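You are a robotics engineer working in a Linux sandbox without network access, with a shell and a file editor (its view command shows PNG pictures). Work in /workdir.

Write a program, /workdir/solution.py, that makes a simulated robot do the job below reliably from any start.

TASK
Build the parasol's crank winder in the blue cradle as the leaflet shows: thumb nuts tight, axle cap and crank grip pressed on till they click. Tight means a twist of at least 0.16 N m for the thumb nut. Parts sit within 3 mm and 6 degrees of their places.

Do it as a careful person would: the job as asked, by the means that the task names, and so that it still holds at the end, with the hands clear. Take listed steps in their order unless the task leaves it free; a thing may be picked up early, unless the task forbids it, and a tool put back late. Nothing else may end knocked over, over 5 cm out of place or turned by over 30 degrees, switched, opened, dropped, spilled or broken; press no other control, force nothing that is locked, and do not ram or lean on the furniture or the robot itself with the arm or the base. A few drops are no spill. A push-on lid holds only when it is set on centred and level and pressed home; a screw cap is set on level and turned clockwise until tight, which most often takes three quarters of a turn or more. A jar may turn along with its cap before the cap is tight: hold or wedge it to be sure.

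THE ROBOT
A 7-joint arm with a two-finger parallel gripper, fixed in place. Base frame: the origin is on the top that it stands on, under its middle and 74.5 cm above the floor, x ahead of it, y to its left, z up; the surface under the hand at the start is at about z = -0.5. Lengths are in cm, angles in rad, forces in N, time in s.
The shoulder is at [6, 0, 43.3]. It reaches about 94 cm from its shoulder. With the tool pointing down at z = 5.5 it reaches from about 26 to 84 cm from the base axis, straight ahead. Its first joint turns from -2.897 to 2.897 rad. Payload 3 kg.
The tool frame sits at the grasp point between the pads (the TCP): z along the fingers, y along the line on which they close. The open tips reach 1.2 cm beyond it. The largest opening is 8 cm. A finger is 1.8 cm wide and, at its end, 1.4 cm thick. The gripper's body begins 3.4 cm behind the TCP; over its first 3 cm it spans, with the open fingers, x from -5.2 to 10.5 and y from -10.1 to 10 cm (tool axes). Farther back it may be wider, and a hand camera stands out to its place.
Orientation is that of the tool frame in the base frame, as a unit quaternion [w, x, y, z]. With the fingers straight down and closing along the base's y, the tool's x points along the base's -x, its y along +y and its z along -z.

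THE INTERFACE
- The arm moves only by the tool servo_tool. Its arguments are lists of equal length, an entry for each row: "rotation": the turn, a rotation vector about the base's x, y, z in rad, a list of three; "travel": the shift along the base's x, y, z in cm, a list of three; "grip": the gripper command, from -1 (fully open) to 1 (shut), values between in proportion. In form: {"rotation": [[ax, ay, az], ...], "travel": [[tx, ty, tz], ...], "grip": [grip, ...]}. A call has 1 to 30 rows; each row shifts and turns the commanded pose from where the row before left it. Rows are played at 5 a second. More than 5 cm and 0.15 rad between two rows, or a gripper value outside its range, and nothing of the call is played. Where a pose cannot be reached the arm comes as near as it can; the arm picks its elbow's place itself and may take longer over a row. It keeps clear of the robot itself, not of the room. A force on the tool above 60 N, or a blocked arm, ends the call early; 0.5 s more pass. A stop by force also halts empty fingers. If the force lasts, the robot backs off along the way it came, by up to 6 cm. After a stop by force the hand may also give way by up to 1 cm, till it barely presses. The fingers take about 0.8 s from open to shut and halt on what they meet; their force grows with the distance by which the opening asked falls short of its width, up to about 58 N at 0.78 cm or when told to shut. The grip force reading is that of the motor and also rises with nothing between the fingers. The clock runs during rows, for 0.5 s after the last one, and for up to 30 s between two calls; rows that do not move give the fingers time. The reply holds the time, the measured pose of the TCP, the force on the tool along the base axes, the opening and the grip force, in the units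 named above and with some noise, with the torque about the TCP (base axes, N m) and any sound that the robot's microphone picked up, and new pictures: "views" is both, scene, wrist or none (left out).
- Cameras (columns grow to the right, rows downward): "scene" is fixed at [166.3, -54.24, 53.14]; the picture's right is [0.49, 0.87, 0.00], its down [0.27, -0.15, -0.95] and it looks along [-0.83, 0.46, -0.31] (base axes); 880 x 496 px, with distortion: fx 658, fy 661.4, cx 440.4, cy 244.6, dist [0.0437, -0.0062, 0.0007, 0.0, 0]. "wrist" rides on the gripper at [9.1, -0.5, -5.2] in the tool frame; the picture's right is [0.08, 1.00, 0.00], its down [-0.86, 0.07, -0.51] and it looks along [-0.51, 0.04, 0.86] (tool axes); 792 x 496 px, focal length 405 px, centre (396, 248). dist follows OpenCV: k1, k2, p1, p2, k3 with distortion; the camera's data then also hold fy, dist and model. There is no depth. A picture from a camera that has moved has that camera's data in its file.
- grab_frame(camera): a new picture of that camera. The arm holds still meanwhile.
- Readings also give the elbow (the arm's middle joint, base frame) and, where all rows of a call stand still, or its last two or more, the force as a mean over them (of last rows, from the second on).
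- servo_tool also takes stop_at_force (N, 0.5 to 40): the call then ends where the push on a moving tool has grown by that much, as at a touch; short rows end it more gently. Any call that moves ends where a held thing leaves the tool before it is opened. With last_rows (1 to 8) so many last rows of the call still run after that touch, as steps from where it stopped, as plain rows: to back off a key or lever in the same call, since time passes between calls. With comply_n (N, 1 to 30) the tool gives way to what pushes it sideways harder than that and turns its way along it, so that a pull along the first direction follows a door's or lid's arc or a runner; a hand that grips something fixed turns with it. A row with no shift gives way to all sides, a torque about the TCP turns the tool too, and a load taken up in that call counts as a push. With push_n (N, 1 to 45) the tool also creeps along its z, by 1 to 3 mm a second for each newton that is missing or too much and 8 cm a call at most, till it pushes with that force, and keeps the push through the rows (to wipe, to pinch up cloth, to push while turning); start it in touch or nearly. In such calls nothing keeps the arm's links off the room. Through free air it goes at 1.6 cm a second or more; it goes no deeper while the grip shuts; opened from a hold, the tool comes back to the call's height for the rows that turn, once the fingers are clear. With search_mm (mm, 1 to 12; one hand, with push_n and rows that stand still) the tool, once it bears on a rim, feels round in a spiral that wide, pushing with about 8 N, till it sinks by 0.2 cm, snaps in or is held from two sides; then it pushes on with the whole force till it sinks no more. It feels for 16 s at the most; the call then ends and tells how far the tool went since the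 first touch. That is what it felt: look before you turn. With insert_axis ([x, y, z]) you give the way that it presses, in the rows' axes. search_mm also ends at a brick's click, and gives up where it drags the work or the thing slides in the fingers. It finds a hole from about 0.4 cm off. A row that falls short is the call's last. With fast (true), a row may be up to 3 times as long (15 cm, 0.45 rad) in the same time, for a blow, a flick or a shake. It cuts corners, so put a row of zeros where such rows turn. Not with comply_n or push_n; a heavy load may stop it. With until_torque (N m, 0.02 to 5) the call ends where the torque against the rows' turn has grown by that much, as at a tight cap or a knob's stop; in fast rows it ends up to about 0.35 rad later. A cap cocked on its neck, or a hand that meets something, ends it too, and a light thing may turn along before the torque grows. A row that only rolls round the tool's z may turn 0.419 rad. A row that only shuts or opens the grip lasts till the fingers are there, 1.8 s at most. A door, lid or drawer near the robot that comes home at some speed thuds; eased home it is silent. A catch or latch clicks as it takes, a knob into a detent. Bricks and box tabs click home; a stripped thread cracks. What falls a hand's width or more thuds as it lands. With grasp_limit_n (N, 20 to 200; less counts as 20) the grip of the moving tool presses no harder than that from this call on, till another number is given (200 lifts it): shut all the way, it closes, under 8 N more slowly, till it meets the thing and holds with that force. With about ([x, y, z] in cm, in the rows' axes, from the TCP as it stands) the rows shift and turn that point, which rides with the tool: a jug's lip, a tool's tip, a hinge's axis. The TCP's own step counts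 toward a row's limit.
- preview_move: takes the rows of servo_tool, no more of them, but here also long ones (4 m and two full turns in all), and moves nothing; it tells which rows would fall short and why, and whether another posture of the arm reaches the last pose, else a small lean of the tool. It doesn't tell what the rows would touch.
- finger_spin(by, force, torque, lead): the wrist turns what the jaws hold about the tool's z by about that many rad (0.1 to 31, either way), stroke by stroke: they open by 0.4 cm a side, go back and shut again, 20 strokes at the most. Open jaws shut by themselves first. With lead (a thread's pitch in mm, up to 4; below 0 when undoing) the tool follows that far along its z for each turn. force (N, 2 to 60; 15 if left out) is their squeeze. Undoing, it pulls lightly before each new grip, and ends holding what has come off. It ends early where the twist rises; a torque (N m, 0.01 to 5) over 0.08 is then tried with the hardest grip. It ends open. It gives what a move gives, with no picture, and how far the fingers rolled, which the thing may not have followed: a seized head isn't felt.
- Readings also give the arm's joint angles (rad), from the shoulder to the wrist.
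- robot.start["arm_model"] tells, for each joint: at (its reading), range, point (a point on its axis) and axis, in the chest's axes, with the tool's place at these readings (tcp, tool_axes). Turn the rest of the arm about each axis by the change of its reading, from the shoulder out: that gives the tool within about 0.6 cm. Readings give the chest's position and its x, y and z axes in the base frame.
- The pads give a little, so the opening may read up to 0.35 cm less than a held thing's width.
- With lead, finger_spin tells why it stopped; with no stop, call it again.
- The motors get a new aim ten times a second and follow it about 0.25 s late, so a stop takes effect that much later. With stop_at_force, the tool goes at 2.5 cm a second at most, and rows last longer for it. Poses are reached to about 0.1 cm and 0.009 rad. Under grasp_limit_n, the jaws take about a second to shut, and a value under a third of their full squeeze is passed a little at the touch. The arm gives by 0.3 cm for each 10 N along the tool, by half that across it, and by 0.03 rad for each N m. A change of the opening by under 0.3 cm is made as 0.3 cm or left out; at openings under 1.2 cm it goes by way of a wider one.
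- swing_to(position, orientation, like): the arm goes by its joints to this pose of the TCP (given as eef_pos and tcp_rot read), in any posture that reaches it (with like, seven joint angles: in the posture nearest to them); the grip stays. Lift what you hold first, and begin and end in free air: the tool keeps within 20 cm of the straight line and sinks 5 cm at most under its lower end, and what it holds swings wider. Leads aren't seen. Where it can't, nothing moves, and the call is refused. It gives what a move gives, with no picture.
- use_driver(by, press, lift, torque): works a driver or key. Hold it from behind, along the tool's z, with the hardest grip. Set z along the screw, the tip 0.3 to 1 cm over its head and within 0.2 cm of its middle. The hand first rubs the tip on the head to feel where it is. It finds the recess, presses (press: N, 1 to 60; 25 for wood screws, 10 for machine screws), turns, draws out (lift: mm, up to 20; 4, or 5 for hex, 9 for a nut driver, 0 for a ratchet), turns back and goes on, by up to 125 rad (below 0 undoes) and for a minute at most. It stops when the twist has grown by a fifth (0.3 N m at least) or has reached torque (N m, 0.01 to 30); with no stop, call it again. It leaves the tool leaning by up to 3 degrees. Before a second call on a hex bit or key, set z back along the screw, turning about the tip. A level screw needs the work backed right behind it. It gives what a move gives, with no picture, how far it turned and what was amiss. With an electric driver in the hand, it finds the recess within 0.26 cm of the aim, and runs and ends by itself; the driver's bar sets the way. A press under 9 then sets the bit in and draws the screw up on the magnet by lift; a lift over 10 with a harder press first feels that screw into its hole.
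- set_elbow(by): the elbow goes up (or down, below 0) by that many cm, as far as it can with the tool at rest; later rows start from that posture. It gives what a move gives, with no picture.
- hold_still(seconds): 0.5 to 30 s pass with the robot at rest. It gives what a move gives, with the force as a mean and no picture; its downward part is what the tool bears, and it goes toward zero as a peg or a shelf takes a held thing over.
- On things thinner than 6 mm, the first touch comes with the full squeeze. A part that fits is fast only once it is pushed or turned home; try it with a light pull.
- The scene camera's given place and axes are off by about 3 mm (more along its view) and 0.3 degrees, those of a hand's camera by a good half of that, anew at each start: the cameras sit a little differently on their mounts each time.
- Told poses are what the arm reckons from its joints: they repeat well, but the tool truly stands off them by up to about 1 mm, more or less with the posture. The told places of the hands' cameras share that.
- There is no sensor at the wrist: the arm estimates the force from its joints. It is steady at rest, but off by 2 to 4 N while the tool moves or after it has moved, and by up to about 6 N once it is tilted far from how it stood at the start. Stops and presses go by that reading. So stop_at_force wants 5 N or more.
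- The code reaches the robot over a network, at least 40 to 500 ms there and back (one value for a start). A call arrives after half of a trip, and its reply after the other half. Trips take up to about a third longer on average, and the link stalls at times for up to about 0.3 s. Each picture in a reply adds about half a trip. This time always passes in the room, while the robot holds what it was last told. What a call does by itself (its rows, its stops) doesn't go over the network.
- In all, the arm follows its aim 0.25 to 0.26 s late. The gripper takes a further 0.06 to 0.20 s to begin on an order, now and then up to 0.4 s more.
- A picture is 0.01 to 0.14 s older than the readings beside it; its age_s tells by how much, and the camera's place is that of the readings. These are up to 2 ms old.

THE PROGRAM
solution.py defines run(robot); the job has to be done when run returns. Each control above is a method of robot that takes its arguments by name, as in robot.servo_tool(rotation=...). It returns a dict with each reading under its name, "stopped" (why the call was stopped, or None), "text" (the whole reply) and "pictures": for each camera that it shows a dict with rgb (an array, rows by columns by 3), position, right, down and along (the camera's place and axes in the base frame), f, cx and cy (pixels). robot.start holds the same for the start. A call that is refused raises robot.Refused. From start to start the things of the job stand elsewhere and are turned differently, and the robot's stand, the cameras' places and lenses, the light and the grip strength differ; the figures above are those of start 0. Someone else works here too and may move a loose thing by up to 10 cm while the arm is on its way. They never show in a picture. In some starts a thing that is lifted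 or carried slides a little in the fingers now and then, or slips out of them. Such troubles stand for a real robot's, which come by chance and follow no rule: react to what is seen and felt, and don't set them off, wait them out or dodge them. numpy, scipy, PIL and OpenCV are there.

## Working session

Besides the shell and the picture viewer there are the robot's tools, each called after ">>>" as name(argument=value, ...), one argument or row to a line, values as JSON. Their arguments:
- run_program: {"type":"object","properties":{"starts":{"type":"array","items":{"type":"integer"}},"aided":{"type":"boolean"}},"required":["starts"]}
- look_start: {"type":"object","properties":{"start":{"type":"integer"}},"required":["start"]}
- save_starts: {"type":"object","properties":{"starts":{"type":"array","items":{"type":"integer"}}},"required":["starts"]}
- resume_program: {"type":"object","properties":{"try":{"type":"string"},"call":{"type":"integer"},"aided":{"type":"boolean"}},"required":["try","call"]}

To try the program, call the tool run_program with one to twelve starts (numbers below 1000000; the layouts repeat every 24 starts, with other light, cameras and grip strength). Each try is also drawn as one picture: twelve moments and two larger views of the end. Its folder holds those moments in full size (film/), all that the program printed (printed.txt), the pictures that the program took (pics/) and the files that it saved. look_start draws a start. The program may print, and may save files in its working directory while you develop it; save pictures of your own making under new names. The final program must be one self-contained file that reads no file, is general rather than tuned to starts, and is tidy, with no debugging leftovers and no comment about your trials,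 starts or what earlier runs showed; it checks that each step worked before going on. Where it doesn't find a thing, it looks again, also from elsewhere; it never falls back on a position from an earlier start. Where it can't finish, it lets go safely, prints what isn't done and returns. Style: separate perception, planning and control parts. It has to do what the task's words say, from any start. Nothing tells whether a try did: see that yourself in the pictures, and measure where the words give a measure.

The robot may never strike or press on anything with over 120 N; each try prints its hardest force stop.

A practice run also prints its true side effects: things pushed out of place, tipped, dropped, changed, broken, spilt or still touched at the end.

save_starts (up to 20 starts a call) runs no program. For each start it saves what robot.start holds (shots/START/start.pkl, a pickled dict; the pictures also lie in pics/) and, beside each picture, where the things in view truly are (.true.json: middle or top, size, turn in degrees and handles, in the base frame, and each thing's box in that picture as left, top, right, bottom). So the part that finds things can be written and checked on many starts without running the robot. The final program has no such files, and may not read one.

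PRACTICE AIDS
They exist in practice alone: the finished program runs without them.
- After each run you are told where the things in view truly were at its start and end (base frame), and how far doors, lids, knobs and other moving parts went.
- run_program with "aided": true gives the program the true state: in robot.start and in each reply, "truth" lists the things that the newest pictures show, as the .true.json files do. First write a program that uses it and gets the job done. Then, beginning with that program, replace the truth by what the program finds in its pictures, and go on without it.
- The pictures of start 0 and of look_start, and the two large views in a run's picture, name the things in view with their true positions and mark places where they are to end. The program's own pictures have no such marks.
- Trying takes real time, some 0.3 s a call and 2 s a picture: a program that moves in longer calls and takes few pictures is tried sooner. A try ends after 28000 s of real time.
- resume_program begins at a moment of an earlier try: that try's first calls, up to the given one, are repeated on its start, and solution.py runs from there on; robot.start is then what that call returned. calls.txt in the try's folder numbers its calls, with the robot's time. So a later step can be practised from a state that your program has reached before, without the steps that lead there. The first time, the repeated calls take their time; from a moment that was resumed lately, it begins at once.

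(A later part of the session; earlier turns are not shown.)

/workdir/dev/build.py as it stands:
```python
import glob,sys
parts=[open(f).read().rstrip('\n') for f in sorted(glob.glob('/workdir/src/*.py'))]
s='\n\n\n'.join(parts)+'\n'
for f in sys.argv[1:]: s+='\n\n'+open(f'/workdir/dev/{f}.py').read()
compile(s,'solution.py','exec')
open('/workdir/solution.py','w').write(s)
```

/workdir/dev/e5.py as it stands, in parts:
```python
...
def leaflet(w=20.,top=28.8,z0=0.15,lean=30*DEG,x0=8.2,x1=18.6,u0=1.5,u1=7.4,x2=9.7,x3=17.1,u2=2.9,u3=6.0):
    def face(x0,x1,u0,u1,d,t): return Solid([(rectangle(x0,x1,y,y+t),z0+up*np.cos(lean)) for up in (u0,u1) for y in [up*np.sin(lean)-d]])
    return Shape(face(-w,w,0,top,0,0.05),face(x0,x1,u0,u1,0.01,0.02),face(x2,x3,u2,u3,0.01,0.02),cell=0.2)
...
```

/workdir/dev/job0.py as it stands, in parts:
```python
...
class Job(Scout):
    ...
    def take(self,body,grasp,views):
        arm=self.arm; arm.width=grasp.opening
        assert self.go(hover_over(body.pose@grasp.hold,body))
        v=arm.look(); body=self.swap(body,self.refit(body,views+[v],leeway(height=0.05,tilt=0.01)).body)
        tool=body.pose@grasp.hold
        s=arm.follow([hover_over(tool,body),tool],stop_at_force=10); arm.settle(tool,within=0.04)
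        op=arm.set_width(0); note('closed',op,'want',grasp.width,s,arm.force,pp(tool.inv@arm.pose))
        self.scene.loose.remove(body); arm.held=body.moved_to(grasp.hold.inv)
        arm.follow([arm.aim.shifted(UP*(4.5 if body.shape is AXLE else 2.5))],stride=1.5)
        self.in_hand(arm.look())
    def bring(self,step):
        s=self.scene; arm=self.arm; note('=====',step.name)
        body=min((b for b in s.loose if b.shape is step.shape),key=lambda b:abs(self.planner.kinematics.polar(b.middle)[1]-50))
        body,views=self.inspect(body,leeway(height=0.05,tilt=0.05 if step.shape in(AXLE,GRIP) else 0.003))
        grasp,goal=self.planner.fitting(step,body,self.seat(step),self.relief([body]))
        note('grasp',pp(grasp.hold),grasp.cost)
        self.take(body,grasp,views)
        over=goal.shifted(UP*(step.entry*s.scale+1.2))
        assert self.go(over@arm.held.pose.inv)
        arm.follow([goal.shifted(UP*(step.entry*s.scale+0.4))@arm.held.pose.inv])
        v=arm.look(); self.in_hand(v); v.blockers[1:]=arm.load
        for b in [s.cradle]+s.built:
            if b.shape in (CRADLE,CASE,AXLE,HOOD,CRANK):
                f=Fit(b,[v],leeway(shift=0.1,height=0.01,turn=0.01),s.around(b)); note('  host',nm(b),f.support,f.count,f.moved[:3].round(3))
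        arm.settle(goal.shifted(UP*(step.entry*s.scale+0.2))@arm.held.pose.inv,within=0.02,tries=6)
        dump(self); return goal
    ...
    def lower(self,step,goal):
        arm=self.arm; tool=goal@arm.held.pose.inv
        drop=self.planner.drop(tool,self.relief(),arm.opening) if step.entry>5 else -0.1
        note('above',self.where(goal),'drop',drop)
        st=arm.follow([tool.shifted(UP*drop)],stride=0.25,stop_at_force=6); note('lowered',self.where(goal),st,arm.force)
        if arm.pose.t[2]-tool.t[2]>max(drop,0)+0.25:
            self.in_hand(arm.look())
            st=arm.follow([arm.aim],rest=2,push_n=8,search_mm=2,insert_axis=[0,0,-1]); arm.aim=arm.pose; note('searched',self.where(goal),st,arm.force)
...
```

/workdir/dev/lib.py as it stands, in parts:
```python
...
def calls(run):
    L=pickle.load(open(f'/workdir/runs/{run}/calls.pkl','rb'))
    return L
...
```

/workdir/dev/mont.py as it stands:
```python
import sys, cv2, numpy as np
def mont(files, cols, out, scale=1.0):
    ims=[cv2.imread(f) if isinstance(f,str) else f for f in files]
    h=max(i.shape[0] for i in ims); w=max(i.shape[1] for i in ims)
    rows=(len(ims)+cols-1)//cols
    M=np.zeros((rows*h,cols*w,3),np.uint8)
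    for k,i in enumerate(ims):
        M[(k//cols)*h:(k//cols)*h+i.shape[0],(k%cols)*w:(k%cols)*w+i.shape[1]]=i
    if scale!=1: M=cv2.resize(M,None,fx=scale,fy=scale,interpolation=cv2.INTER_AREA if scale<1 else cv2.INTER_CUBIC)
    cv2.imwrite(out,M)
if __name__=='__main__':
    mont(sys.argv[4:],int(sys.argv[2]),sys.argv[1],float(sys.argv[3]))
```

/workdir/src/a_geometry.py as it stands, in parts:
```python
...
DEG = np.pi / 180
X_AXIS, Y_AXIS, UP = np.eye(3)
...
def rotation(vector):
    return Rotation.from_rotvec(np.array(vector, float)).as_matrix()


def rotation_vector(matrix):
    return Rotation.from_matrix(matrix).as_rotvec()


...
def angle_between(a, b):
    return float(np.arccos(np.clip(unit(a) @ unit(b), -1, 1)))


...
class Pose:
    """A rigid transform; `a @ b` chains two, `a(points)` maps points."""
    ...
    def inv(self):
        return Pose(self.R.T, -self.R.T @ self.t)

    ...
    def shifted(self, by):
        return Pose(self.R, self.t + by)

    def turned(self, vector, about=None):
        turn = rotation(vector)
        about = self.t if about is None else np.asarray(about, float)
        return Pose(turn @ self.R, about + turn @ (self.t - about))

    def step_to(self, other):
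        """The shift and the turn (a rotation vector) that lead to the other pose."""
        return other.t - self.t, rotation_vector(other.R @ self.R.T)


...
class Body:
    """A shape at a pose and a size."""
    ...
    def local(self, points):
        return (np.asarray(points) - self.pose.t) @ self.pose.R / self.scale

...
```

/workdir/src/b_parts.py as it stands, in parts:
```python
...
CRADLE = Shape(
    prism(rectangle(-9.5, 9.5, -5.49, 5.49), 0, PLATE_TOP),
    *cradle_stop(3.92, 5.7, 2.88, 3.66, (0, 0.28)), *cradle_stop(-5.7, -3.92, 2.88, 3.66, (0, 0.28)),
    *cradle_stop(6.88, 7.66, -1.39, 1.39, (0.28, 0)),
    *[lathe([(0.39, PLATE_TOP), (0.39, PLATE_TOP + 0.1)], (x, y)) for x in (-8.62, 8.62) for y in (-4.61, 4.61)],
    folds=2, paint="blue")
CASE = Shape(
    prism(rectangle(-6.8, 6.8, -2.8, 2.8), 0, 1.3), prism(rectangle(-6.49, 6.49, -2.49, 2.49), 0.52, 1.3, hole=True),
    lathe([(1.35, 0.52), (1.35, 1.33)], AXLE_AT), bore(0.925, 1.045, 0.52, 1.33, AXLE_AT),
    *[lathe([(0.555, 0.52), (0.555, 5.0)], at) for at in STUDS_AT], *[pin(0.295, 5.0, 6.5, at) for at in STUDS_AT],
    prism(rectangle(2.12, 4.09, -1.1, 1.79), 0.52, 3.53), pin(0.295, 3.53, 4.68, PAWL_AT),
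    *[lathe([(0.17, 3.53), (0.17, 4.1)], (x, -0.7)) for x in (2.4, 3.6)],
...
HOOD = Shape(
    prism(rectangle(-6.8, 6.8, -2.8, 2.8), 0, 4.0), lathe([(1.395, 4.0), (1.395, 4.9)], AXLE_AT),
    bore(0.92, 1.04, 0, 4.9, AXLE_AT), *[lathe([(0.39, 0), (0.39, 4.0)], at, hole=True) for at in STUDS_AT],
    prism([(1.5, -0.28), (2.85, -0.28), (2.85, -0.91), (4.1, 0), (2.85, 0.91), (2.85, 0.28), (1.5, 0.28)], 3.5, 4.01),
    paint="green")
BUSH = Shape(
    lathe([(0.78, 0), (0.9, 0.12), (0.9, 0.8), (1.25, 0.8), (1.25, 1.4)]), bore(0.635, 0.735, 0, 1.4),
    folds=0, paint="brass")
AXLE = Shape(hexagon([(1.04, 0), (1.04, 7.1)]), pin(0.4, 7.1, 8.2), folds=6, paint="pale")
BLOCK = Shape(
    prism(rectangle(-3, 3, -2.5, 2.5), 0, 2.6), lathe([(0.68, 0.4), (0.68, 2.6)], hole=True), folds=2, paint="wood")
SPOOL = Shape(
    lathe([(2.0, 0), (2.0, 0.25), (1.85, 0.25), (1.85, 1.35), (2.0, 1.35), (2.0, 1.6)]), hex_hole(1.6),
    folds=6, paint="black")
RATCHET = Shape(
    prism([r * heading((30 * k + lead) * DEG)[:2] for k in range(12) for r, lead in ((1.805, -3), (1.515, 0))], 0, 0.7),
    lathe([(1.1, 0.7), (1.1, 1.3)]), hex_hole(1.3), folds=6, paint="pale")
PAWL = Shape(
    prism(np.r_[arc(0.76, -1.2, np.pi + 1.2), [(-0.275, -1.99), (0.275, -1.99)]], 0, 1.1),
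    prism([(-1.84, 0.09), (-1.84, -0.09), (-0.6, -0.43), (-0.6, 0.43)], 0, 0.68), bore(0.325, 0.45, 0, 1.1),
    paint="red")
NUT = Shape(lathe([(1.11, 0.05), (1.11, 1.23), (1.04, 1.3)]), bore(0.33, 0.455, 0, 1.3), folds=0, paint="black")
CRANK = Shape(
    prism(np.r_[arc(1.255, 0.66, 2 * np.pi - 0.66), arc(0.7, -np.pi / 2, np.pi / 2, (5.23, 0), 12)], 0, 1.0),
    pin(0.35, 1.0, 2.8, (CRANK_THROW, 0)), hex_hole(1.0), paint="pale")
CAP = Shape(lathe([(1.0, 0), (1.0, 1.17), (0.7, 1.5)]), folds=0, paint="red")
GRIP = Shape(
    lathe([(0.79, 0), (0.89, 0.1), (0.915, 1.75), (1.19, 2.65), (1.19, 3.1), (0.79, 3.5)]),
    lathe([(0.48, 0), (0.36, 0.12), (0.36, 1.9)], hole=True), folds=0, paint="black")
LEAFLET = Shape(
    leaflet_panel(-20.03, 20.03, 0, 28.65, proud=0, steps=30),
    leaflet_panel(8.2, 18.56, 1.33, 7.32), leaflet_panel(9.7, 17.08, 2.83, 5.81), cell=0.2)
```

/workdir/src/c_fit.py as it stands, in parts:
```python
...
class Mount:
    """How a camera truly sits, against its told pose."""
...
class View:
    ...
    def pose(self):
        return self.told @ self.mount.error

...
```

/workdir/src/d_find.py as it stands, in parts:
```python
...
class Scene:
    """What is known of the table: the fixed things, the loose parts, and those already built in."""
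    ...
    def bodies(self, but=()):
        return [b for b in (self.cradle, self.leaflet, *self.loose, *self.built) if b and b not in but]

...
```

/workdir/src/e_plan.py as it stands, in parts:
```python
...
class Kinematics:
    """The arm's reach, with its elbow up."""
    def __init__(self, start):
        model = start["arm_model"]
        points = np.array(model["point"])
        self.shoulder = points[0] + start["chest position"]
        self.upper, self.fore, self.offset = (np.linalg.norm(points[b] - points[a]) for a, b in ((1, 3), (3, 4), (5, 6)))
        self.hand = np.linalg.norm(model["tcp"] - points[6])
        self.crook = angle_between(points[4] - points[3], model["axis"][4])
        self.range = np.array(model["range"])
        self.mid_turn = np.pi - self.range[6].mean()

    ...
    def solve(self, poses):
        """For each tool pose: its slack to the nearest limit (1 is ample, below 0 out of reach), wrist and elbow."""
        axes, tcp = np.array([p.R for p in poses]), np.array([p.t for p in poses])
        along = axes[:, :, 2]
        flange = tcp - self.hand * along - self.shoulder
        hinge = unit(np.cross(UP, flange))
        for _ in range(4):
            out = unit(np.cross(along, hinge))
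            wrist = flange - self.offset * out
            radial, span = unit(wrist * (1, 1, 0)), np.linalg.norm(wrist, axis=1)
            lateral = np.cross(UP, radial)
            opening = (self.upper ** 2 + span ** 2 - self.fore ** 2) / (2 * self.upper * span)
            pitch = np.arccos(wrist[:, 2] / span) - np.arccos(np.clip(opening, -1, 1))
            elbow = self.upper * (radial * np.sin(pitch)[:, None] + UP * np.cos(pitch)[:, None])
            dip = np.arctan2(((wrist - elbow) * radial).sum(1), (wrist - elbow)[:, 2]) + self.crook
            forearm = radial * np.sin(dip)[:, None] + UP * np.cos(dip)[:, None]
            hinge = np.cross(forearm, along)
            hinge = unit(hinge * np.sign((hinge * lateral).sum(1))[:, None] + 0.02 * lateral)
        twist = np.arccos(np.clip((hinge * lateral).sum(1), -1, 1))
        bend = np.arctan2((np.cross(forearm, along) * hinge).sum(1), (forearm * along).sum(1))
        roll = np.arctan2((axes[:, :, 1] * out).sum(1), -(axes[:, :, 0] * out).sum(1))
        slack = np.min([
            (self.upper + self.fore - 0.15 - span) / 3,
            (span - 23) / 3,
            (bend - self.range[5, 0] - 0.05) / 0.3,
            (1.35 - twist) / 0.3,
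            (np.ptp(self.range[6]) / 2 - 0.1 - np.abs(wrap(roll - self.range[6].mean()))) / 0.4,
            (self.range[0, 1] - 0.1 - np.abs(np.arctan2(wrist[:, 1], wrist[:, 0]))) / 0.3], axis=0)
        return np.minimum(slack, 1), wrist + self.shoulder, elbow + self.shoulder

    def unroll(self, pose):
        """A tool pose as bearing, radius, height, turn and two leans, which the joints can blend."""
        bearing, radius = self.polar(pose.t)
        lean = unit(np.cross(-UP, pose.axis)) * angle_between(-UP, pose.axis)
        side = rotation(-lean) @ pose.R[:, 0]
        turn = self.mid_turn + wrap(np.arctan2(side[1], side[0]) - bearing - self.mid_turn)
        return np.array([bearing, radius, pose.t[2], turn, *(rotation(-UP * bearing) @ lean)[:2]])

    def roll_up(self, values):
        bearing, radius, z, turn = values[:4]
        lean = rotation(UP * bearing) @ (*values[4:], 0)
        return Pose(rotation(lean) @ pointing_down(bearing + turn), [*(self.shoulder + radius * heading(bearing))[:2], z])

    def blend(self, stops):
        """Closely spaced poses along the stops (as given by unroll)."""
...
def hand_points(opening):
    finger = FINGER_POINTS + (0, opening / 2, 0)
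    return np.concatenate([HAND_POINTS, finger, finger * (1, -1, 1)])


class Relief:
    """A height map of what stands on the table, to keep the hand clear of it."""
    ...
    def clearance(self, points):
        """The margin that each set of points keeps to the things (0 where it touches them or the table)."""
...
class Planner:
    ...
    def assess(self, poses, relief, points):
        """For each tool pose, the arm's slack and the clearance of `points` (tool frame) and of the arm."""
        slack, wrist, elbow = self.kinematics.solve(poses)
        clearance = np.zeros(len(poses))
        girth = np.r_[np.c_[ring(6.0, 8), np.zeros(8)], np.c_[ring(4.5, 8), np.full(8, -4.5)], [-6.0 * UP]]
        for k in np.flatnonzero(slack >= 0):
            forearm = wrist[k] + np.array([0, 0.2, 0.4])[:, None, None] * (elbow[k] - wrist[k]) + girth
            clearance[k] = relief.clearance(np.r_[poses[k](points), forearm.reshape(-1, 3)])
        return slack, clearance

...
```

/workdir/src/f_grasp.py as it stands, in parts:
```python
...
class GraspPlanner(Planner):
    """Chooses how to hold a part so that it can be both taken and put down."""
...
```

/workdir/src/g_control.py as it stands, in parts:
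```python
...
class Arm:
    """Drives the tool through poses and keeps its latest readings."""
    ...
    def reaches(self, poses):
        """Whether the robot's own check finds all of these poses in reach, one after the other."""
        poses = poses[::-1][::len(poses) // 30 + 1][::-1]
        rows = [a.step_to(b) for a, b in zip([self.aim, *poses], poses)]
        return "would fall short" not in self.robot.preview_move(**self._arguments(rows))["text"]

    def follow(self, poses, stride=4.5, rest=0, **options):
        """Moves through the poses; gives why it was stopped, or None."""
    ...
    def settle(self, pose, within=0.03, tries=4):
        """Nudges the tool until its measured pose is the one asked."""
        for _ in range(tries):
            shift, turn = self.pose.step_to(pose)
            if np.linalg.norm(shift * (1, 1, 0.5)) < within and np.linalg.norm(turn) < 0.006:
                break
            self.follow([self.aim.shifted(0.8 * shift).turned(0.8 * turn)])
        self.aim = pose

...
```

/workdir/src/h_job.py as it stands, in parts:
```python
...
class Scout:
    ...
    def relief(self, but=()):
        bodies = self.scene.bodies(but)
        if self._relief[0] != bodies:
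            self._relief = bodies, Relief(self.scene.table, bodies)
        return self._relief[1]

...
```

```bash
cd /workdir/runs; stat -c '%y %n' 012_start0/film.png 013_start*/film.png | cut -c12-19,36- | sort | tr '\n' ' '; cd /workdir/dev; cat > c1.py <<'EOF'
from lib import *
L=calls(sys.argv[1]); a,b=map(int,sys.argv[2:4]); n=0; cmd=np.array(L[0][2]['eef_pos'])
for name,kw,r in L[1:]:
    if 'eef_pos' not in r: continue
    n+=1; d=np.sum(kw['travel'],0) if 'travel' in kw else np.zeros(3); cmd=cmd+d; p=np.array(r['eef_pos'])
    if a<=n<=b: print(n,r['time'],d.round(2),'moved',(p-last).round(2),'err',(p-cmd).round(2),'dq',((np.array(r['joint angles'])-q)*1000).round().astype(int),r['contact_force'])
    if r['stopped']: cmd=p
    last=p; q=np.array(r['joint angles'])
EOF
python3 c1.py 014_start11 20 37
```

```text
00:00:00 012_start0/film.png 00:00:00 013_start1/film.png 00:00:00 013_start10/film.png 00:00:00 013_start11/film.png 00:00:00 013_start12/film.png 00:00:00 013_start2/film.png 00:00:00 013_start3/film.png 00:00:00 013_start4/film.png 00:00:00 013_start5/film.png 00:00:00 013_start6/film.png 00:00:00 013_start7/film.png 00:00:00 013_start8/film.png 00:00:00 013_start9/film.png 20 90.5 [  0.12   1.68 -11.55] moved [  0.14   1.63 -11.66] err [ 0.04  0.01 -0.2 ] dq [ 262  436 -316 -289 -780  -28 -300] [0.1, -0.2, 2.1]
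21 93.3 [ 0.   -0.01 -2.47] moved [ 0.    0.02 -2.39] err [ 0.03  0.04 -0.11] dq [  9  82 -12 -60 -71  20  61] [0.1, -0.4, 1.7]
22 94.1 [-0.02 -0.03  0.09] moved [0.02 0.   0.11] err [ 0.08  0.08 -0.09] dq [ 5 -5  2  2 -7  5 14] [-0.6, 0.6, 1.2]
23 94.9 [-0.04 -0.03  0.  ] moved [-0.09 -0.02 -0.02] err [ 0.03  0.09 -0.12] dq [ -3   2  -2  -2 -32  -5  33] [-0.4, -0.5, 0.0]
24 95.7 [ 0.03 -0.02  0.02] moved [ 0.02 -0.01 -0.01] err [ 0.02  0.1  -0.15] dq [  0   0  -2   4  42  -4 -50] [-0.2, -1.5, 0.3]
25 96.4 [ 0.02 -0.01  0.03] moved [-0.01 -0.12  0.09] err [-0.01 -0.01 -0.08] dq [-2 -4  0  2  5 -2 -5] [0.5, -1.0, 0.5]
26 98.1 [0. 0. 0.] moved [0.08 0.02 0.02] err [ 0.07  0.01 -0.06] dq [  5  -2  -2  -4 -31   2  33] [0.6, -1.1, -1.1]
27 99.1 [0.  0.  2.5] moved [-0.04  0.06  2.43] err [ 0.03  0.07 -0.13] dq [-12 -83  18  65 101  -9 -84] [0.6, -1.0, -2.6]
28 106.1 [  6.11 -20.98   3.  ] moved [  6.14 -21.07   3.03] err [ 0.06 -0.02 -0.1 ] dq [ 115  -51 -246 -208 1369   21 2142] [0.5, 1.0, 0.3]
29 106.9 [ 0.    0.   -2.57] moved [ 0.    0.1  -2.58] err [ 0.06  0.08 -0.11] dq [  4  73  -9 -35 -41 -38  31] [-1.3, -0.2, 1.0]
30 107.7 [ 0.  -0.  -0.8] moved [-0.02 -0.05 -0.81] err [ 0.04  0.03 -0.12] dq [  1  23  -5 -14  -3 -11   2] [-0.1, -1.8, 1.1]
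31 108.8 [ 0.04  0.06 -0.15] moved [ 0.11  0.05 -0.12] err [ 0.11  0.02 -0.09] dq [ 18   3 -12   0   2  -8  17] [0.9, -1.4, 1.0]
32 109.5 [-0.05  0.02 -0.06] moved [-0.08  0.08 -0.06] err [ 0.08  0.08 -0.09] dq [ -7   2   3   5  -4 -14 -10] [-1.0, -0.8, 0.8]
33 110.3 [ 0.02 -0.05 -0.01] moved [-0.02 -0.09 -0.04] err [ 0.04  0.04 -0.12] dq [-16   2  12  -3   4   9 -11] [0.1, 0.1, 0.4]
34 111.1 [0.03 0.03 0.02] moved [0.08 0.01 0.07] err [ 0.09  0.02 -0.07] dq [ 23  -2 -15  -4   0   5  19] [0.8, -1.6, -0.7]
35 111.9 [-0.03  0.02 -0.03] moved [-0.05  0.04 -0.05] err [ 0.07  0.04 -0.09] dq [ -9   2   5   6  -4 -12 -10] [0.2, -0.7, -1.8]
36 112.7 [ 0.01 -0.01  0.01] moved [ 0.    0.   -0.03] err [ 0.06  0.06 -0.12] dq [ 2  0 -2  0  5  0  7] [0.2, -0.8, -0.8]
37 114.8 [ 0.    0.   -1.37] moved [-0.01 -0.01 -1.14] err [0.05 0.05 0.1 ] dq [  9  31  -9 -20   0 -13   2] [-0.5, -1.4, 1.1]
```

```bash
cd /workdir/dev; cat > off.py <<'EOF'
from lib import *
SHAPES=dict(CASE=CASE,HOOD=HOOD,BLOCK=BLOCK,BUSH=BUSH,CAP=CAP,PAWL=PAWL,SPOOL=SPOOL,GRIP=GRIP,NUT=NUT,RATCHET=RATCHET,CRANK=CRANK,AXLE=AXLE,CRADLE=CRADLE,LEAFLET=LEAFLET)
def nm(b): return [k for k,v in SHAPES.items() if v is b.shape][0]
def pp(p): return '%s r%s'%(p.t.round(3),(rotation_vector(p.R)/DEG).round(1))
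def state(run,n):
    st=eval(open(f'/workdir/runs/{run}/state_{n}.txt').read()); s=Scene(); d=lambda e:Body(SHAPES[e[0]],Pose(rotation(e[1]),e[2]),e[3])
    s.cradle,s.leaflet,s.loose,s.built=d(st['cradle']),d(st['leaflet']),[d(e) for e in st['loose']],[d(e) for e in st['built']]
    m=Mount(); m.error=Pose(rotation(st['mount'][0]),st['mount'][1]); return s,m,st['held'] and d(st['held'])
EOF
cat > c2.py <<'EOF'
from off import *
s,m,_=state('014_start11',175); L=calls('014_start11'); P=GraspPlanner(L[0][2]); k=P.kinematics
for r in (18,20,22,24,26,28,30,34): print(r,[P.assess([k.roll_up([0.2,r,1,np.pi,0,l*DEG])],Relief(-0.4,[]),hand_points(4)) for l in (0,15,-15)])
E=[]
for name,kw,r in L:
    if 'eef_pos' in r:
        q=r['tcp_rot']; T=Pose(Rotation.from_quat([*q[1:],q[0]]).as_matrix(),r['eef_pos']); E.append([*k.unroll(T),*r['joint angles'],k.solve([T])[0][0]])
E=np.array(E); print(E[np.argsort(E[:,1])[[0,1,2,3,4,5,10,20,30,50,70,-1]]].round(2))
EOF
python3 c2.py
```

```text
18 [(array([-1.616]), array([0.])), (array([-0.429]), array([0.])), (array([-2.608]), array([0.]))]
20 [(array([-1.405]), array([0.])), (array([-0.203]), array([0.])), (array([-2.419]), array([0.]))]
22 [(array([-1.196]), array([0.])), (array([0.018]), array([0.])), (array([-2.229]), array([0.]))]
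24 [(array([-0.988]), array([0.])), (array([0.235]), array([0.])), (array([-2.038]), array([0.]))]
26 [(array([-0.783]), array([0.])), (array([0.445]), array([1.])), (array([-1.847]), array([0.]))]
28 [(array([-0.581]), array([0.])), (array([0.65]), array([2.])), (array([-1.657]), array([0.]))]
30 [(array([-0.383]), array([0.])), (array([0.848]), array([2.])), (array([-1.469]), array([0.]))]
34 [(array([0.001]), array([2.])), (array([1.]), array([2.])), (array([-1.098]), array([0.]))]
[[ 0.21 24.53  6.43  3.05  0.01  0.26 -0.08  0.48  0.07  2.84 -0.8   0.12  0.67  0.47]
 [ 0.17 26.12  7.58  1.78 -0.01  0.26  0.09  0.41  0.02  2.87 -0.22  0.13  1.53  0.7 ]
 [-0.33 35.9  42.    3.39 -0.   -0.01 -0.42 -0.59  0.09  2.66  0.05  1.06 -0.3   0.21]
 [-0.93 35.92 41.98  2.9  -0.   -0.   -0.87 -0.58 -0.06  2.66 -0.04  1.06  0.28  0.23]
 [-0.63 35.95 41.98  3.15 -0.    0.   -0.64 -0.58  0.01  2.66 -0.    1.06 -0.    0.25]
 [-0.24 36.54  1.02  6.12 -0.    0.   -0.84  0.81  0.32  2.39 -1.7   0.23 -1.66  0.25]
 [-0.23 36.61  3.32  6.14  0.01  0.01 -0.85  0.73  0.33  2.45 -1.59  0.21 -1.77  0.32]
 [-0.69 43.99 21.67  3.93  0.    0.   -2.57 -0.34  1.97  2.56  0.65  0.54 -1.25  1.  ]
 [-0.88 50.51  1.52  2.26  0.01  0.   -0.89  0.81  0.01  2.2   0.    0.13  0.87  1.  ]
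 [-0.62 51.18  6.58  2.93  0.    0.01 -0.74  0.67  0.08  2.25 -0.22  0.24  0.37  1.  ]
 [-0.62 51.29  3.23  2.39  0.01  0.01 -0.69  0.77  0.05  2.2  -0.13  0.18  0.85  1.  ]
 [-0.69 72.   21.71  3.93  0.   -0.   -1.24  0.95  0.74  1.44 -0.7   1.03 -0.44  1.  ]]
```

```bash
cd /workdir; cat > dev/t_near.py <<'EOF'
def run(robot):
    arm=Arm(robot); k=Kinematics(robot.start)
    def mv(*stops): return k.blend([k.unroll(arm.aim),*[np.array(s,float) for s in stops]])
    def q(): return np.array(arm.reply['joint angles']).round(2),arm.reply['elbow']
    for turn in (180,80,270,370):
        t=turn*DEG; arm.follow(mv([0.35,40,14,t,0,0])); print('turn',turn,*q())
        for b in (0.35,0,-0.8,1.2):
            print('  b',b,[(r,int(arm.reaches(mv([b,40,14,t,0,0],[b,r,14,t,0,0],[b,r,1,t,0,0])))) for r in (17,19,21,23,25,27,29,31,34)])
        for r in (30,24,20):
            route=mv([0.35,r,14,t,0,0],[0.35,r,4,t,0,0])
            if arm.reaches(route):
                t0=arm.reply['time']; s=arm.follow(route); print(' r',r,s,(arm.pose.t-route[-1].t).round(2),*q(),arm.reply['time']-t0)
                s=arm.follow(mv([0.35,r,14,t,0,0],[0.35,50,14,t,0,0])); print('    back',s,*q())
EOF
python3 dev/build.py t_near rec
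```

```text
(no output)
```

>>> run_program(
  starts=[11],
  aided=true,
)

```text
start 11: the program ran to its end; ended at 85 s after 179 calls; force stops 7, the hardest at 134 N; side effects: none; picture: runs/015_start11/film.png
truly, at the start (base frame, cm): green winder case middle [41.1, -8.3, 2.6], turned 158.0 degrees; brass bush middle [38.2, -39.0, 0.3], turned 71.0 degrees; hex axle middle [60.5, -38.3, 3.8], turned 42.0 degrees; cord spool middle [29.7, 4.8, 0.4], turned -48.0 degrees; ratchet wheel middle [32.3, -32.3, 0.2], turned -50.0 degrees; red pawl middle [55.2, -28.3, 0.1], turned 19.0 degrees; green hood middle [53.6, -57.4, 1.9], turned 75.0 degrees; brass bush middle [26.0, -13.9, 0.3], turned 43.0 degrees; crank arm middle [43.1, -44.0, 0.9], turned 55.0 degrees; thumb nut middle [67.8, -36.5, 0.2], turned -22.0 degrees; thumb nut middle [37.7, -19.4, 0.2], turned -145.0 degrees; red axle cap middle [64.7, -23.6, 0.3], turned 57.0 degrees; crank grip middle [40.2, -32.8, 0.6], turned -138.0 degrees; leaflet middle [72.7, -10.8, 13.4], turned -47.0 degrees; wooden axle block middle [60.5, -38.3, 0.8], turned -45.0 degrees
truly, at the end (base frame, cm): green winder case middle [41.1, -8.3, 2.6], turned 158.0 degrees; brass bush middle [38.2, -39.0, 0.3], turned 71.0 degrees; hex axle middle [60.5, -38.3, 3.8], turned 42.0 degrees; cord spool middle [29.7, 4.8, 0.4], turned -48.0 degrees; ratchet wheel middle [32.3, -32.3, 0.2], turned -50.0 degrees; red pawl middle [55.2, -28.3, 0.1], turned 19.0 degrees; green hood middle [53.6, -57.4, 1.9], turned 75.0 degrees; brass bush middle [26.0, -13.9, 0.3], turned 43.0 degrees; crank arm middle [43.1, -44.0, 0.9], turned 55.0 degrees; thumb nut middle [67.8, -36.5, 0.2], turned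 -22.0 degrees; thumb nut middle [37.7, -19.4, 0.2], turned -145.0 degrees; red axle cap middle [64.7, -23.6, 0.3], turned 57.0 degrees; crank grip middle [40.2, -32.8, 0.6], turned -138.0 degrees; leaflet middle [72.7, -10.8, 13.4], turned -47.0 degrees
    back stopped in row 15: the force on the tool passed its limit at 83 N (the readings are from after the stop); the commanded pose is now the measured one [-0.41  0.52  0.64  2.41 -0.81  0.43 -2.74] [27.58, -4.1, 67.39]
real 62 cpu 1 pics 1
```

```bash
cd /workdir/runs/015_start11; cat log.txt | sed 's/  */ /g;s/, /,/g' | cut -c1-200; grep preview calls_log.txt | sed 's/[0-9.]\+/N/g' | cut -c1-260 | sort | uniq -c | sort -rn | head -5
```

```text
turn 180 [ 0.11 0.29 0.18 2.68 -0.31 0.18 0.23] [22.59,3.3,71.2]
 b 0.35 [(17,0),(19,0),(21,0),(23,1),(25,1),(27,1),(29,1),(31,1),(34,1)]
 b 0 [(17,0),(19,0),(21,1),(23,1),(25,1),(27,1),(29,1),(31,1),(34,1)]
 b -0.8 [(17,0),(19,0),(21,0),(23,0),(25,1),(27,1),(29,1),(31,1),(34,1)]
 b 1.2 [(17,0),(19,0),(21,0),(23,0),(25,0),(27,0),(29,0),(31,0),(34,0)]
 r 30 None [ 0.04 -0.04 0.06] [ 0.49 0.65 -0.21 2.8 -0.39 -0.32 0.35] [29.31,10.5,63.6] 5.299999999999999
 back None [ 0.07 0.46 0.24 2.36 -0.32 0.35 0.23] [26.89,3.39,68.09]
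 r 24 None [ 0.01 0.05 -0.04] [ 1.31 0.73 -0.48 2.7 2.18 0.38 -1.63] [16.69,24.62,61.99] 4.699999999999999
 back None [ 1.17 0.62 -0.72 2.31 0.88 0.52 -0.61] [20.09,19.41,65.5]
turn 80 [ 1.54 0.6 -0.96 2.58 1.22 0.52 0.9 ] [13.4,21.4,66.8]
 b 0.35 [(17,0),(19,0),(21,1),(23,1),(25,1),(27,1),(29,1),(31,1),(34,1)]
 b 0 [(17,0),(19,0),(21,1),(23,1),(25,1),(27,1),(29,1),(31,1),(34,1)]
 b -0.8 [(17,0),(19,0),(21,0),(23,1),(25,1),(27,1),(29,1),(31,1),(34,1)]
 b 1.2 [(17,0),(19,0),(21,0),(23,0),(25,0),(27,0),(29,0),(31,0),(34,1)]
 r 30 None [-0. 0.1 0. ] [ 1.46 0.83 -0.66 2.62 1.92 0.51 0.4 ] [14.19,27.01,59.71] 5.199999999999999
 back stopped in row 11: the force on the tool passed its limit at 103 N (the readings are from after the stop); the commanded pose is now the measured one [ 1.4 0.75 -0.93 2.32 1.11 0.66 1. ] [16.81,
 r 24 None [ 0.01 -0.07 0. ] [ 1.56 0.83 -0.64 2.74 2.12 0.55 0.29] [11.4,27.69,59.8] 3.3000000000000007
 back stopped in row 13: the force on the tool passed its limit at 106 N (the readings are from after the stop); the commanded pose is now the measured one [ 1.39 0.75 -0.92 2.31 1.11 0.65 1.01] [16.9
turn 270 [ 0.86 0.33 -0.37 2.66 0.62 0.19 -2.03] [19.8,11.3,70.69]
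 b 0.35 [(17,0),(19,0),(21,1),(23,1),(25,1),(27,1),(29,1),(31,1),(34,1)]
 b 0 [(17,0),(19,0),(21,1),(23,1),(25,1),(27,1),(29,1),(31,1),(34,1)]
 b -0.8 [(17,0),(19,0),(21,0),(23,0),(25,1),(27,1),(29,1),(31,1),(34,1)]
 b 1.2 [(17,0),(19,0),(21,0),(23,0),(25,0),(27,0),(29,0),(31,0),(34,1)]
 r 30 None [-0.1 -0.02 -0.19] [-0.07 0.78 0.55 2.71 0.97 -0.47 -2.5 ] [33.39,2.3,60.89] 5.300000000000004
 back stopped in row 11: the force on the tool passed its limit at 123 N (the readings are from after the stop); the commanded pose is now the measured one [ 0.83 0.46 -0.39 2.41 0.54 0.33 -1.96] [22.
 r 24 None [ 0.03 -0.03 -0.11] [ 1.08 0.68 -0.34 2.66 2.22 0.27 -3.35] [20.69,21.49,63.01] 3.5
 back stopped in row 13: the force on the tool passed its limit at 134 N (the readings are from after the stop); the commanded pose is now the measured one [ 1.04 0.53 -0.59 2.38 0.75 0.43 -2.12] [20.
turn 370 [ 0.61 0.3 -0.19 2.69 0.3 0.17 -3.53] [20.79,8.39,71.19]
 b 0.35 [(17,1),(19,1),(21,1),(23,1),(25,1),(27,1),(29,1),(31,1),(34,1)]
 b 0 [(17,1),(19,1),(21,1),(23,1),(25,1),(27,1),(29,1),(31,1),(34,1)]
 b -0.8 [(17,0),(19,0),(21,1),(23,1),(25,1),(27,1),(29,1),(31,1),(34,1)]
 b 1.2 [(17,0),(19,0),(21,0),(23,0),(25,0),(27,0),(29,1),(31,1),(34,1)]
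 r 30 None [ 0.05 -0.02 0.05] [ 0.4 0.64 -0.05 2.82 -0.07 -0.33 -3.24] [29.71,9.39,63.7] 5.200000000000003
 back stopped in row 11: the force on the tool passed its limit at 67 N (the readings are from after the stop); the commanded pose is now the measured one [ 0.34 0.39 0. 2.48 -0.02 0.27 -3.3 ] [24.51,
 r 24 None [ 0.03 0.03 -0.07] [-0.48 0.7 0.41 2.68 -2.2 0.33 -1.6 ] [30.6,-9.31,62.6] 4.200000000000003
 back stopped in row 13: the force on the tool passed its limit at 92 N (the readings are from after the stop); the commanded pose is now the measured one [-0.44 0.53 0.67 2.41 -0.86 0.43 -2.71] [27.7
 r 20 None [-0.01 -0.02 -0.01] [-0.56 0.7 0.42 2.76 -2.34 0.39 -1.52] [30.02,-11.09,62.49] 3.299999999999997
 back stopped in row 15: the force on the tool passed its limit at 83 N (the readings are from after the stop); the commanded pose is now the measured one [-0.41 0.52 0.64 2.41 -0.81 0.43 -2.74] [27.5
real 62 cpu 1 pics 1
     10   preview would fall short: row N, N, N, N (row N: the arm would meet the robot's body; short by N cm and N rad; no clear posture reaches the last pose from here)
      6   preview would fall short: row N, N (row N: the arm would meet the robot's body; short by N cm and N rad; no clear posture reaches the last pose from here; it does with the tool turned by [-N, N, N] rad about the base axes)
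      5   preview would fall short: row N, N, N, N, N, N, N (row N: the arm would meet the robot's body; short by N cm and N rad; no clear posture reaches the last pose from here; it does with the tool turned by [-N, N, N] rad about the base axes)
      5   preview would fall short: row N, N, N, N, N, N (row N: the arm would meet the robot's body; short by N cm and N rad; no clear posture reaches the last pose from here; it does with the tool turned by [-N, N, N] rad about the base axes)
      5   preview would fall short: row N, N, N, N, N (row N: the arm would meet the robot's body; short by N cm and N rad; no clear posture reaches the last pose from here)
```

```bash
cd /workdir/dev; cat > c3.py <<'EOF'
from off import *
import glob
def fk(st,q):
    m=st['arm_model']; T=Pose(t=st['chest position']); out=[]
    for a,p,at,qq in zip(m['axis'],m['point'],m['at'],q):
        out.append(T(p)); T=T@Pose().turned(np.array(a)*(qq-at),about=p)
    return np.array(out)
def tp(r): q=r['tcp_rot']; return Pose(Rotation.from_quat([*q[1:],q[0]]).as_matrix(),r['eef_pos'])
if __name__=='__main__':
  s,m,_=state('014_start11',59); R=Relief(s.table,s.bodies()); R0=Relief(s.table,s.bodies([s.leaflet])); E=[]
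  for run in sorted(glob.glob('/workdir/runs/01[2-9]*')):
    L=calls(run.split('/')[-1]); P=GraspPlanner(L[0][2]); k=P.kinematics
    for name,kw,r in L:
        if 'eef_pos' in r:
            T=tp(r); sl,w,e=k.solve([T]); W=fk(L[0][2],r['joint angles'])
            if r['stopped'] and 'limit' in r['stopped']: print(T.t,R.clearance(T(hand_points(8))),R0.clearance(T(hand_points(8))),s.leaflet.local(W[5]).round(0))
            E.append([k.unroll(T)[1],T.t[2],np.linalg.norm(W[5]-w[0]),angle_between(w[0]-e[0],T.axis)*np.sign(np.cross(w[0]-e[0],T.axis)@np.cross(UP,T.t))-k.crook])
  E=np.array(E)
  for a in np.arange(-1,1.6,0.2):
    q=E[(E[:,3]>a)&(E[:,3]<a+0.2),2]
    if len(q): print('%.1f'%a,len(q),np.percentile(q,[50,90,100]))
EOF
python3 c3.py
```

```text
[51.64 16.69 13.9 ] 0.0 2.0 [-39.   9.  32.]
[51.81 16.56 13.89] 0.0 2.0 [-39.   9.  32.]
[51.25 16.4  13.78] 0.0 2.0 [-37.   6.  32.]
[51.14 16.37 13.78] 0.0 2.0 [-38.   7.  32.]
[50.09 16.1  13.99] 0.0 2.0 [-35.   3.  32.]
[50.12 16.06 13.97] 0.0 2.0 [-30.   3.  32.]
[50.   16.07 13.95] 0.0 2.0 [-31.   3.  32.]
-1.0 5 [20.569 20.936 20.96 ]
-0.8 4 [13.943 17.341 18.164]
-0.6 8 [17.665 17.935 17.993]
-0.4 7 [13.316 14.664 14.969]
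-0.2 110 [11.876 12.833 14.464]
-0.0 56 [12.006 13.599 14.935]
0.2 46 [11.945 12.267 13.022]
0.4 25 [11.94  12.283 12.367]
0.6 50 [11.877 12.02  12.477]
```

```bash
cd /workdir/dev; cat > c4.py <<'EOF'
from c3 import *
L=calls('015_start11'); st=L[0][2]; print(np.array(st['arm_model']['point']),st['arm_model']['at'],st['joint angles'],st['chest position']); k=Kinematics(st)
s,m,_=state('014_start11',59); print(s.leaflet.scale)
for name,kw,r in L:
    if 'eef_pos' in r and r.get('stopped'): print(s.leaflet.pose.inv(tp(r)(hand_points(8)))[:,1].max().round(1),end=' ')
r=st; print(fk(st,r['joint angles'])[3:],k.solve([tp(r)]))
EOF
python3 c4.py; python3 - <<'EOF'
import cv2,glob
f=sorted(glob.glob('/workdir/runs/015_start11/film/*')); print(f[:3],len(f))
EOF
```

```text
[[  6.     0.     0.  ]
 [  6.     0.     0.  ]
 [  2.72   1.85  31.38]
 [  9.86  -2.17  32.36]
 [ 32.51 -14.91   2.91]
 [ 32.51 -14.91   2.91]
 [ 40.16 -19.22  -7.81]] [-0.5133, -0.11938, 0.00087, 2.74977, 0.00105, 0.51295, -0.5126] [-0.513, -0.119, 0.002, 2.749, 0.002, 0.513, -0.513] [-0.0, 0.01, 43.31]
1.090868354313509
23.2 23.2 23.0 23.0 23.1 23.1 23.0 [[  9.876  -2.157  75.668]
 [ 32.552 -14.874  46.228]
 [ 32.552 -14.874  46.228]
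 [ 40.21  -19.178  35.511]] (array([1.]), array([[ 28.134, -12.394,  35.538]]), array([[17.861, -6.637, 73.007]]))
['/workdir/runs/015_start11/film/00_0s.png', '/workdir/runs/015_start11/film/01_5s.png', '/workdir/runs/015_start11/film/02_20s.png'] 12
```

```bash
cd /workdir; python3 - <<'EOF'
s=open('/workdir/src/e_plan.py').read()
s=s.replace("""        self.upper, self.fore, self.offset = (np.linalg.norm(points[b] - points[a]) for a, b in ((1, 3), (3, 4), (5, 6)))
        self.hand = np.linalg.norm(model["tcp"] - points[6])
""","""        self.upper, self.fore = np.linalg.norm(points[3] - points[1]), np.linalg.norm(points[4] - points[3])
        self.hand = abs((model["tcp"] - points[5]) @ model["axis"][6])
        self.offset = np.linalg.norm(np.cross(model["tcp"] - points[5], model["axis"][6]))
""")
open('/workdir/src/e_plan.py','w').write(s)
EOF
cd dev; python3 c4.py | tail -1; python3 c3.py | tail -n +8; python3 c2.py | sed 's/array//g' | head -8
```

```text
 [ 40.21  -19.178  35.511]] (array([1.]), array([[ 32.537, -14.952,  46.229]]), array([[ 9.887, -2.181, 75.665]]))
-0.8 1 [13.724 13.724 13.724]
-0.6 4 [13.111 13.608 13.704]
-0.4 4 [ 5.478 10.021 10.937]
-0.2 8 [10.331 10.714 10.819]
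-0.0 38 [1.262 4.486 7.18 ]
0.2 109 [0.942 5.102 6.505]
0.4 47 [0.964 2.958 5.318]
0.6 50 [0.832 2.518 4.332]
0.8 8 [0.791 1.877 3.035]
1.0 42 [0.636 1.695 1.879]
18 [(([-0.877]), ([0.])), (([0.649]), ([0.])), (([-2.521]), ([0.]))]
20 [(([-0.617]), ([0.])), (([1.]), ([0.])), (([-2.257]), ([0.]))]
22 [(([-0.372]), ([0.])), (([1.]), ([1.])), (([-1.999]), ([0.]))]
24 [(([-0.14]), ([0.])), (([1.]), ([2.])), (([-1.75]), ([0.]))]
26 [(([0.079]), ([2.])), (([1.]), ([2.])), (([-1.51]), ([0.]))]
28 [(([0.286]), ([2.])), (([1.]), ([2.])), (([-1.28]), ([0.]))]
30 [(([0.483]), ([2.])), (([1.]), ([2.])), (([-1.06]), ([0.]))]
34 [(([0.852]), ([2.])), (([1.]), ([2.])), (([-0.648]), ([0.]))]
```

```bash
cd /workdir; python3 - <<'EOF'
s=open('/workdir/src/e_plan.py').read()
s=s.replace('''        """For each tool pose: its slack to the nearest limit (1 is ample, below 0 out of reach), wrist and elbow."""''','''        """For each tool pose: its slack to the nearest limit (1 is ample, below 0 out of reach), the places
        that the wrist may swing to as the arm picks its posture, and the elbow."""''')
s=s.replace("""        return np.minimum(slack, 1), wrist + self.shoulder, elbow + self.shoulder
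""","""        swing = np.interp(bend, (-0.5, 0, 1), (2.0, 1.0, 0.25))[:, None, None] * np.linspace(-1, 1, 5)[:, None]
        outs = out[:, None] * np.cos(swing) + np.cross(along, out)[:, None] * np.sin(swing)
        return np.minimum(slack, 1), flange[:, None] - self.offset * outs + self.shoulder, elbow + self.shoulder
""")
s=s.replace("slack, wrist, elbow = self.kinematics.solve(poses)","slack, wrists, elbow = self.kinematics.solve(poses)")
s=s.replace("""            forearm = wrist[k] + np.array([0, 0.2, 0.4])[:, None, None] * (elbow[k] - wrist[k]) + girth
            clearance[k] = relief.clearance(np.r_[poses[k](points), forearm.reshape(-1, 3)])""","""            forearm = np.r_[wrists[k], 0.75 * wrists[k] + 0.25 * elbow[k]][:, None] + girth
            clearance[k] = relief.clearance(np.r_[poses[k](points), forearm.reshape(-1, 3)])""")
open('/workdir/src/e_plan.py','w').write(s)
s=open('/workdir/src/g_control.py').read()
s=s.replace("0.8 * shift).turned(0.8 * turn)","0.6 * shift).turned(0.6 * turn)")
s=s.replace("""            self.follow([self.aim.shifted(0.6 * shift).turned(0.6 * turn)])
""","""            self.follow([self.aim.shifted(0.6 * shift).turned(0.6 * turn)])
""").replace('''the one asked."""
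''','''the one asked."""
        if np.linalg.norm(self.aim.step_to(pose)) > 0.01:
            self.follow([pose])
''')
open('/workdir/src/g_control.py','w').write(s)
s=open('/workdir/dev/job0.py').read()
s=s.replace("stop_at_force=6","stop_at_force=10").replace("within=0.02,tries=6","within=0.03,tries=4").replace("within=0.04)","within=0.07,tries=2)")
open('/workdir/dev/job0.py','w').write(s)
s=open('/workdir/dev/build.py').read()
s=s.replace("for f in sys.argv[1:]: s+='\\n\\n'+open(f'/workdir/dev/{f}.py').read()","""for f in sys.argv[1:]:
    if '=' in f: s+='\\n'+f+'\\n'
    elif ':' in f: s+='\\nSTATE='+open('/workdir/runs/%s/state_%s.txt'%tuple(f.split(':'))).read()+'\\n'
    else: s+='\\n\\n'+open(f'/workdir/dev/{f}.py').read()""")
open('/workdir/dev/build.py','w').write(s)
EOF
python3 dev/build.py job0 014_start11:175 UPTO=7 rec; sed -n 172,177p runs/014_start11/calls.txt
```

```text
172 205.0 s grab_frame
173 205.3 s preview_move
174 208.5 s servo_tool
175 208.6 s grab_frame
176 209.1 s preview_move
177 213.5 s servo_tool
```

>>> resume_program(
  try="014_start11",
  call=174,
  aided=true,
)

```text
start 11: the program ran to its end; ended at 217 s after 7 calls; force stops 0; side effects: none; picture: runs/016_start11/film.png
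truly, at the start (base frame, cm): green winder case middle [41.1, -8.3, 2.6], turned 158.0 degrees; brass bush middle [38.2, -39.0, 0.3], turned 71.0 degrees; hex axle middle [60.5, -38.3, 3.8], turned 42.0 degrees; cord spool middle [29.7, 4.8, 0.4], turned -48.0 degrees; ratchet wheel middle [32.3, -32.3, 0.2], turned -50.0 degrees; red pawl middle [55.2, -28.3, 0.1], turned 19.0 degrees; green hood middle [53.6, -57.4, 1.9], turned 75.0 degrees; brass bush middle [26.0, -13.9, 0.3], turned 43.0 degrees; crank arm middle [43.1, -44.0, 0.9], turned 55.0 degrees; thumb nut middle [67.8, -36.5, 0.2], turned -22.0 degrees; thumb nut middle [37.7, -19.4, 0.2], turned -145.0 degrees; red axle cap middle [64.7, -23.6, 0.3], turned 57.0 degrees; crank grip middle [40.2, -32.8, 0.6], turned -138.0 degrees; leaflet middle [72.7, -10.8, 13.4], turned -47.0 degrees; wooden axle block middle [60.5, -38.3, 0.8], turned -45.0 degrees
truly, at the end (base frame, cm): green winder case middle [48.3, -30.1, 3.4], turned -48.0 degrees; brass bush middle [47.8, -29.7, 1.6], turned 91.0 degrees; hex axle middle [47.8, -29.7, 4.7], turned -49.0 degrees; cord spool middle [29.7, 4.8, 0.4], turned -48.0 degrees; ratchet wheel middle [32.3, -32.3, 0.2], turned -50.0 degrees; red pawl middle [55.2, -28.3, 0.1], turned 19.0 degrees; green hood middle [53.6, -57.4, 1.9], turned 75.0 degrees; brass bush middle [26.0, -13.9, 0.3], turned 43.0 degrees; crank arm middle [43.1, -44.0, 0.9], turned 55.0 degrees; thumb nut middle [67.8, -36.5, 0.2], turned -22.0 degrees; thumb nut middle [37.7, -19.4, 0.2], turned -145.0 degrees; red axle cap middle [64.7, -23.6, 0.3], turned 57.0 degrees; crank grip middle [40.2, -32.8, 0.6], turned -138.0 degrees; leaflet middle [72.7, -10.8, 13.4], turned -47.0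 degrees
TypeError: cannot unpack non-iterable NoneType object
real 7 cpu 1 pics 3
```

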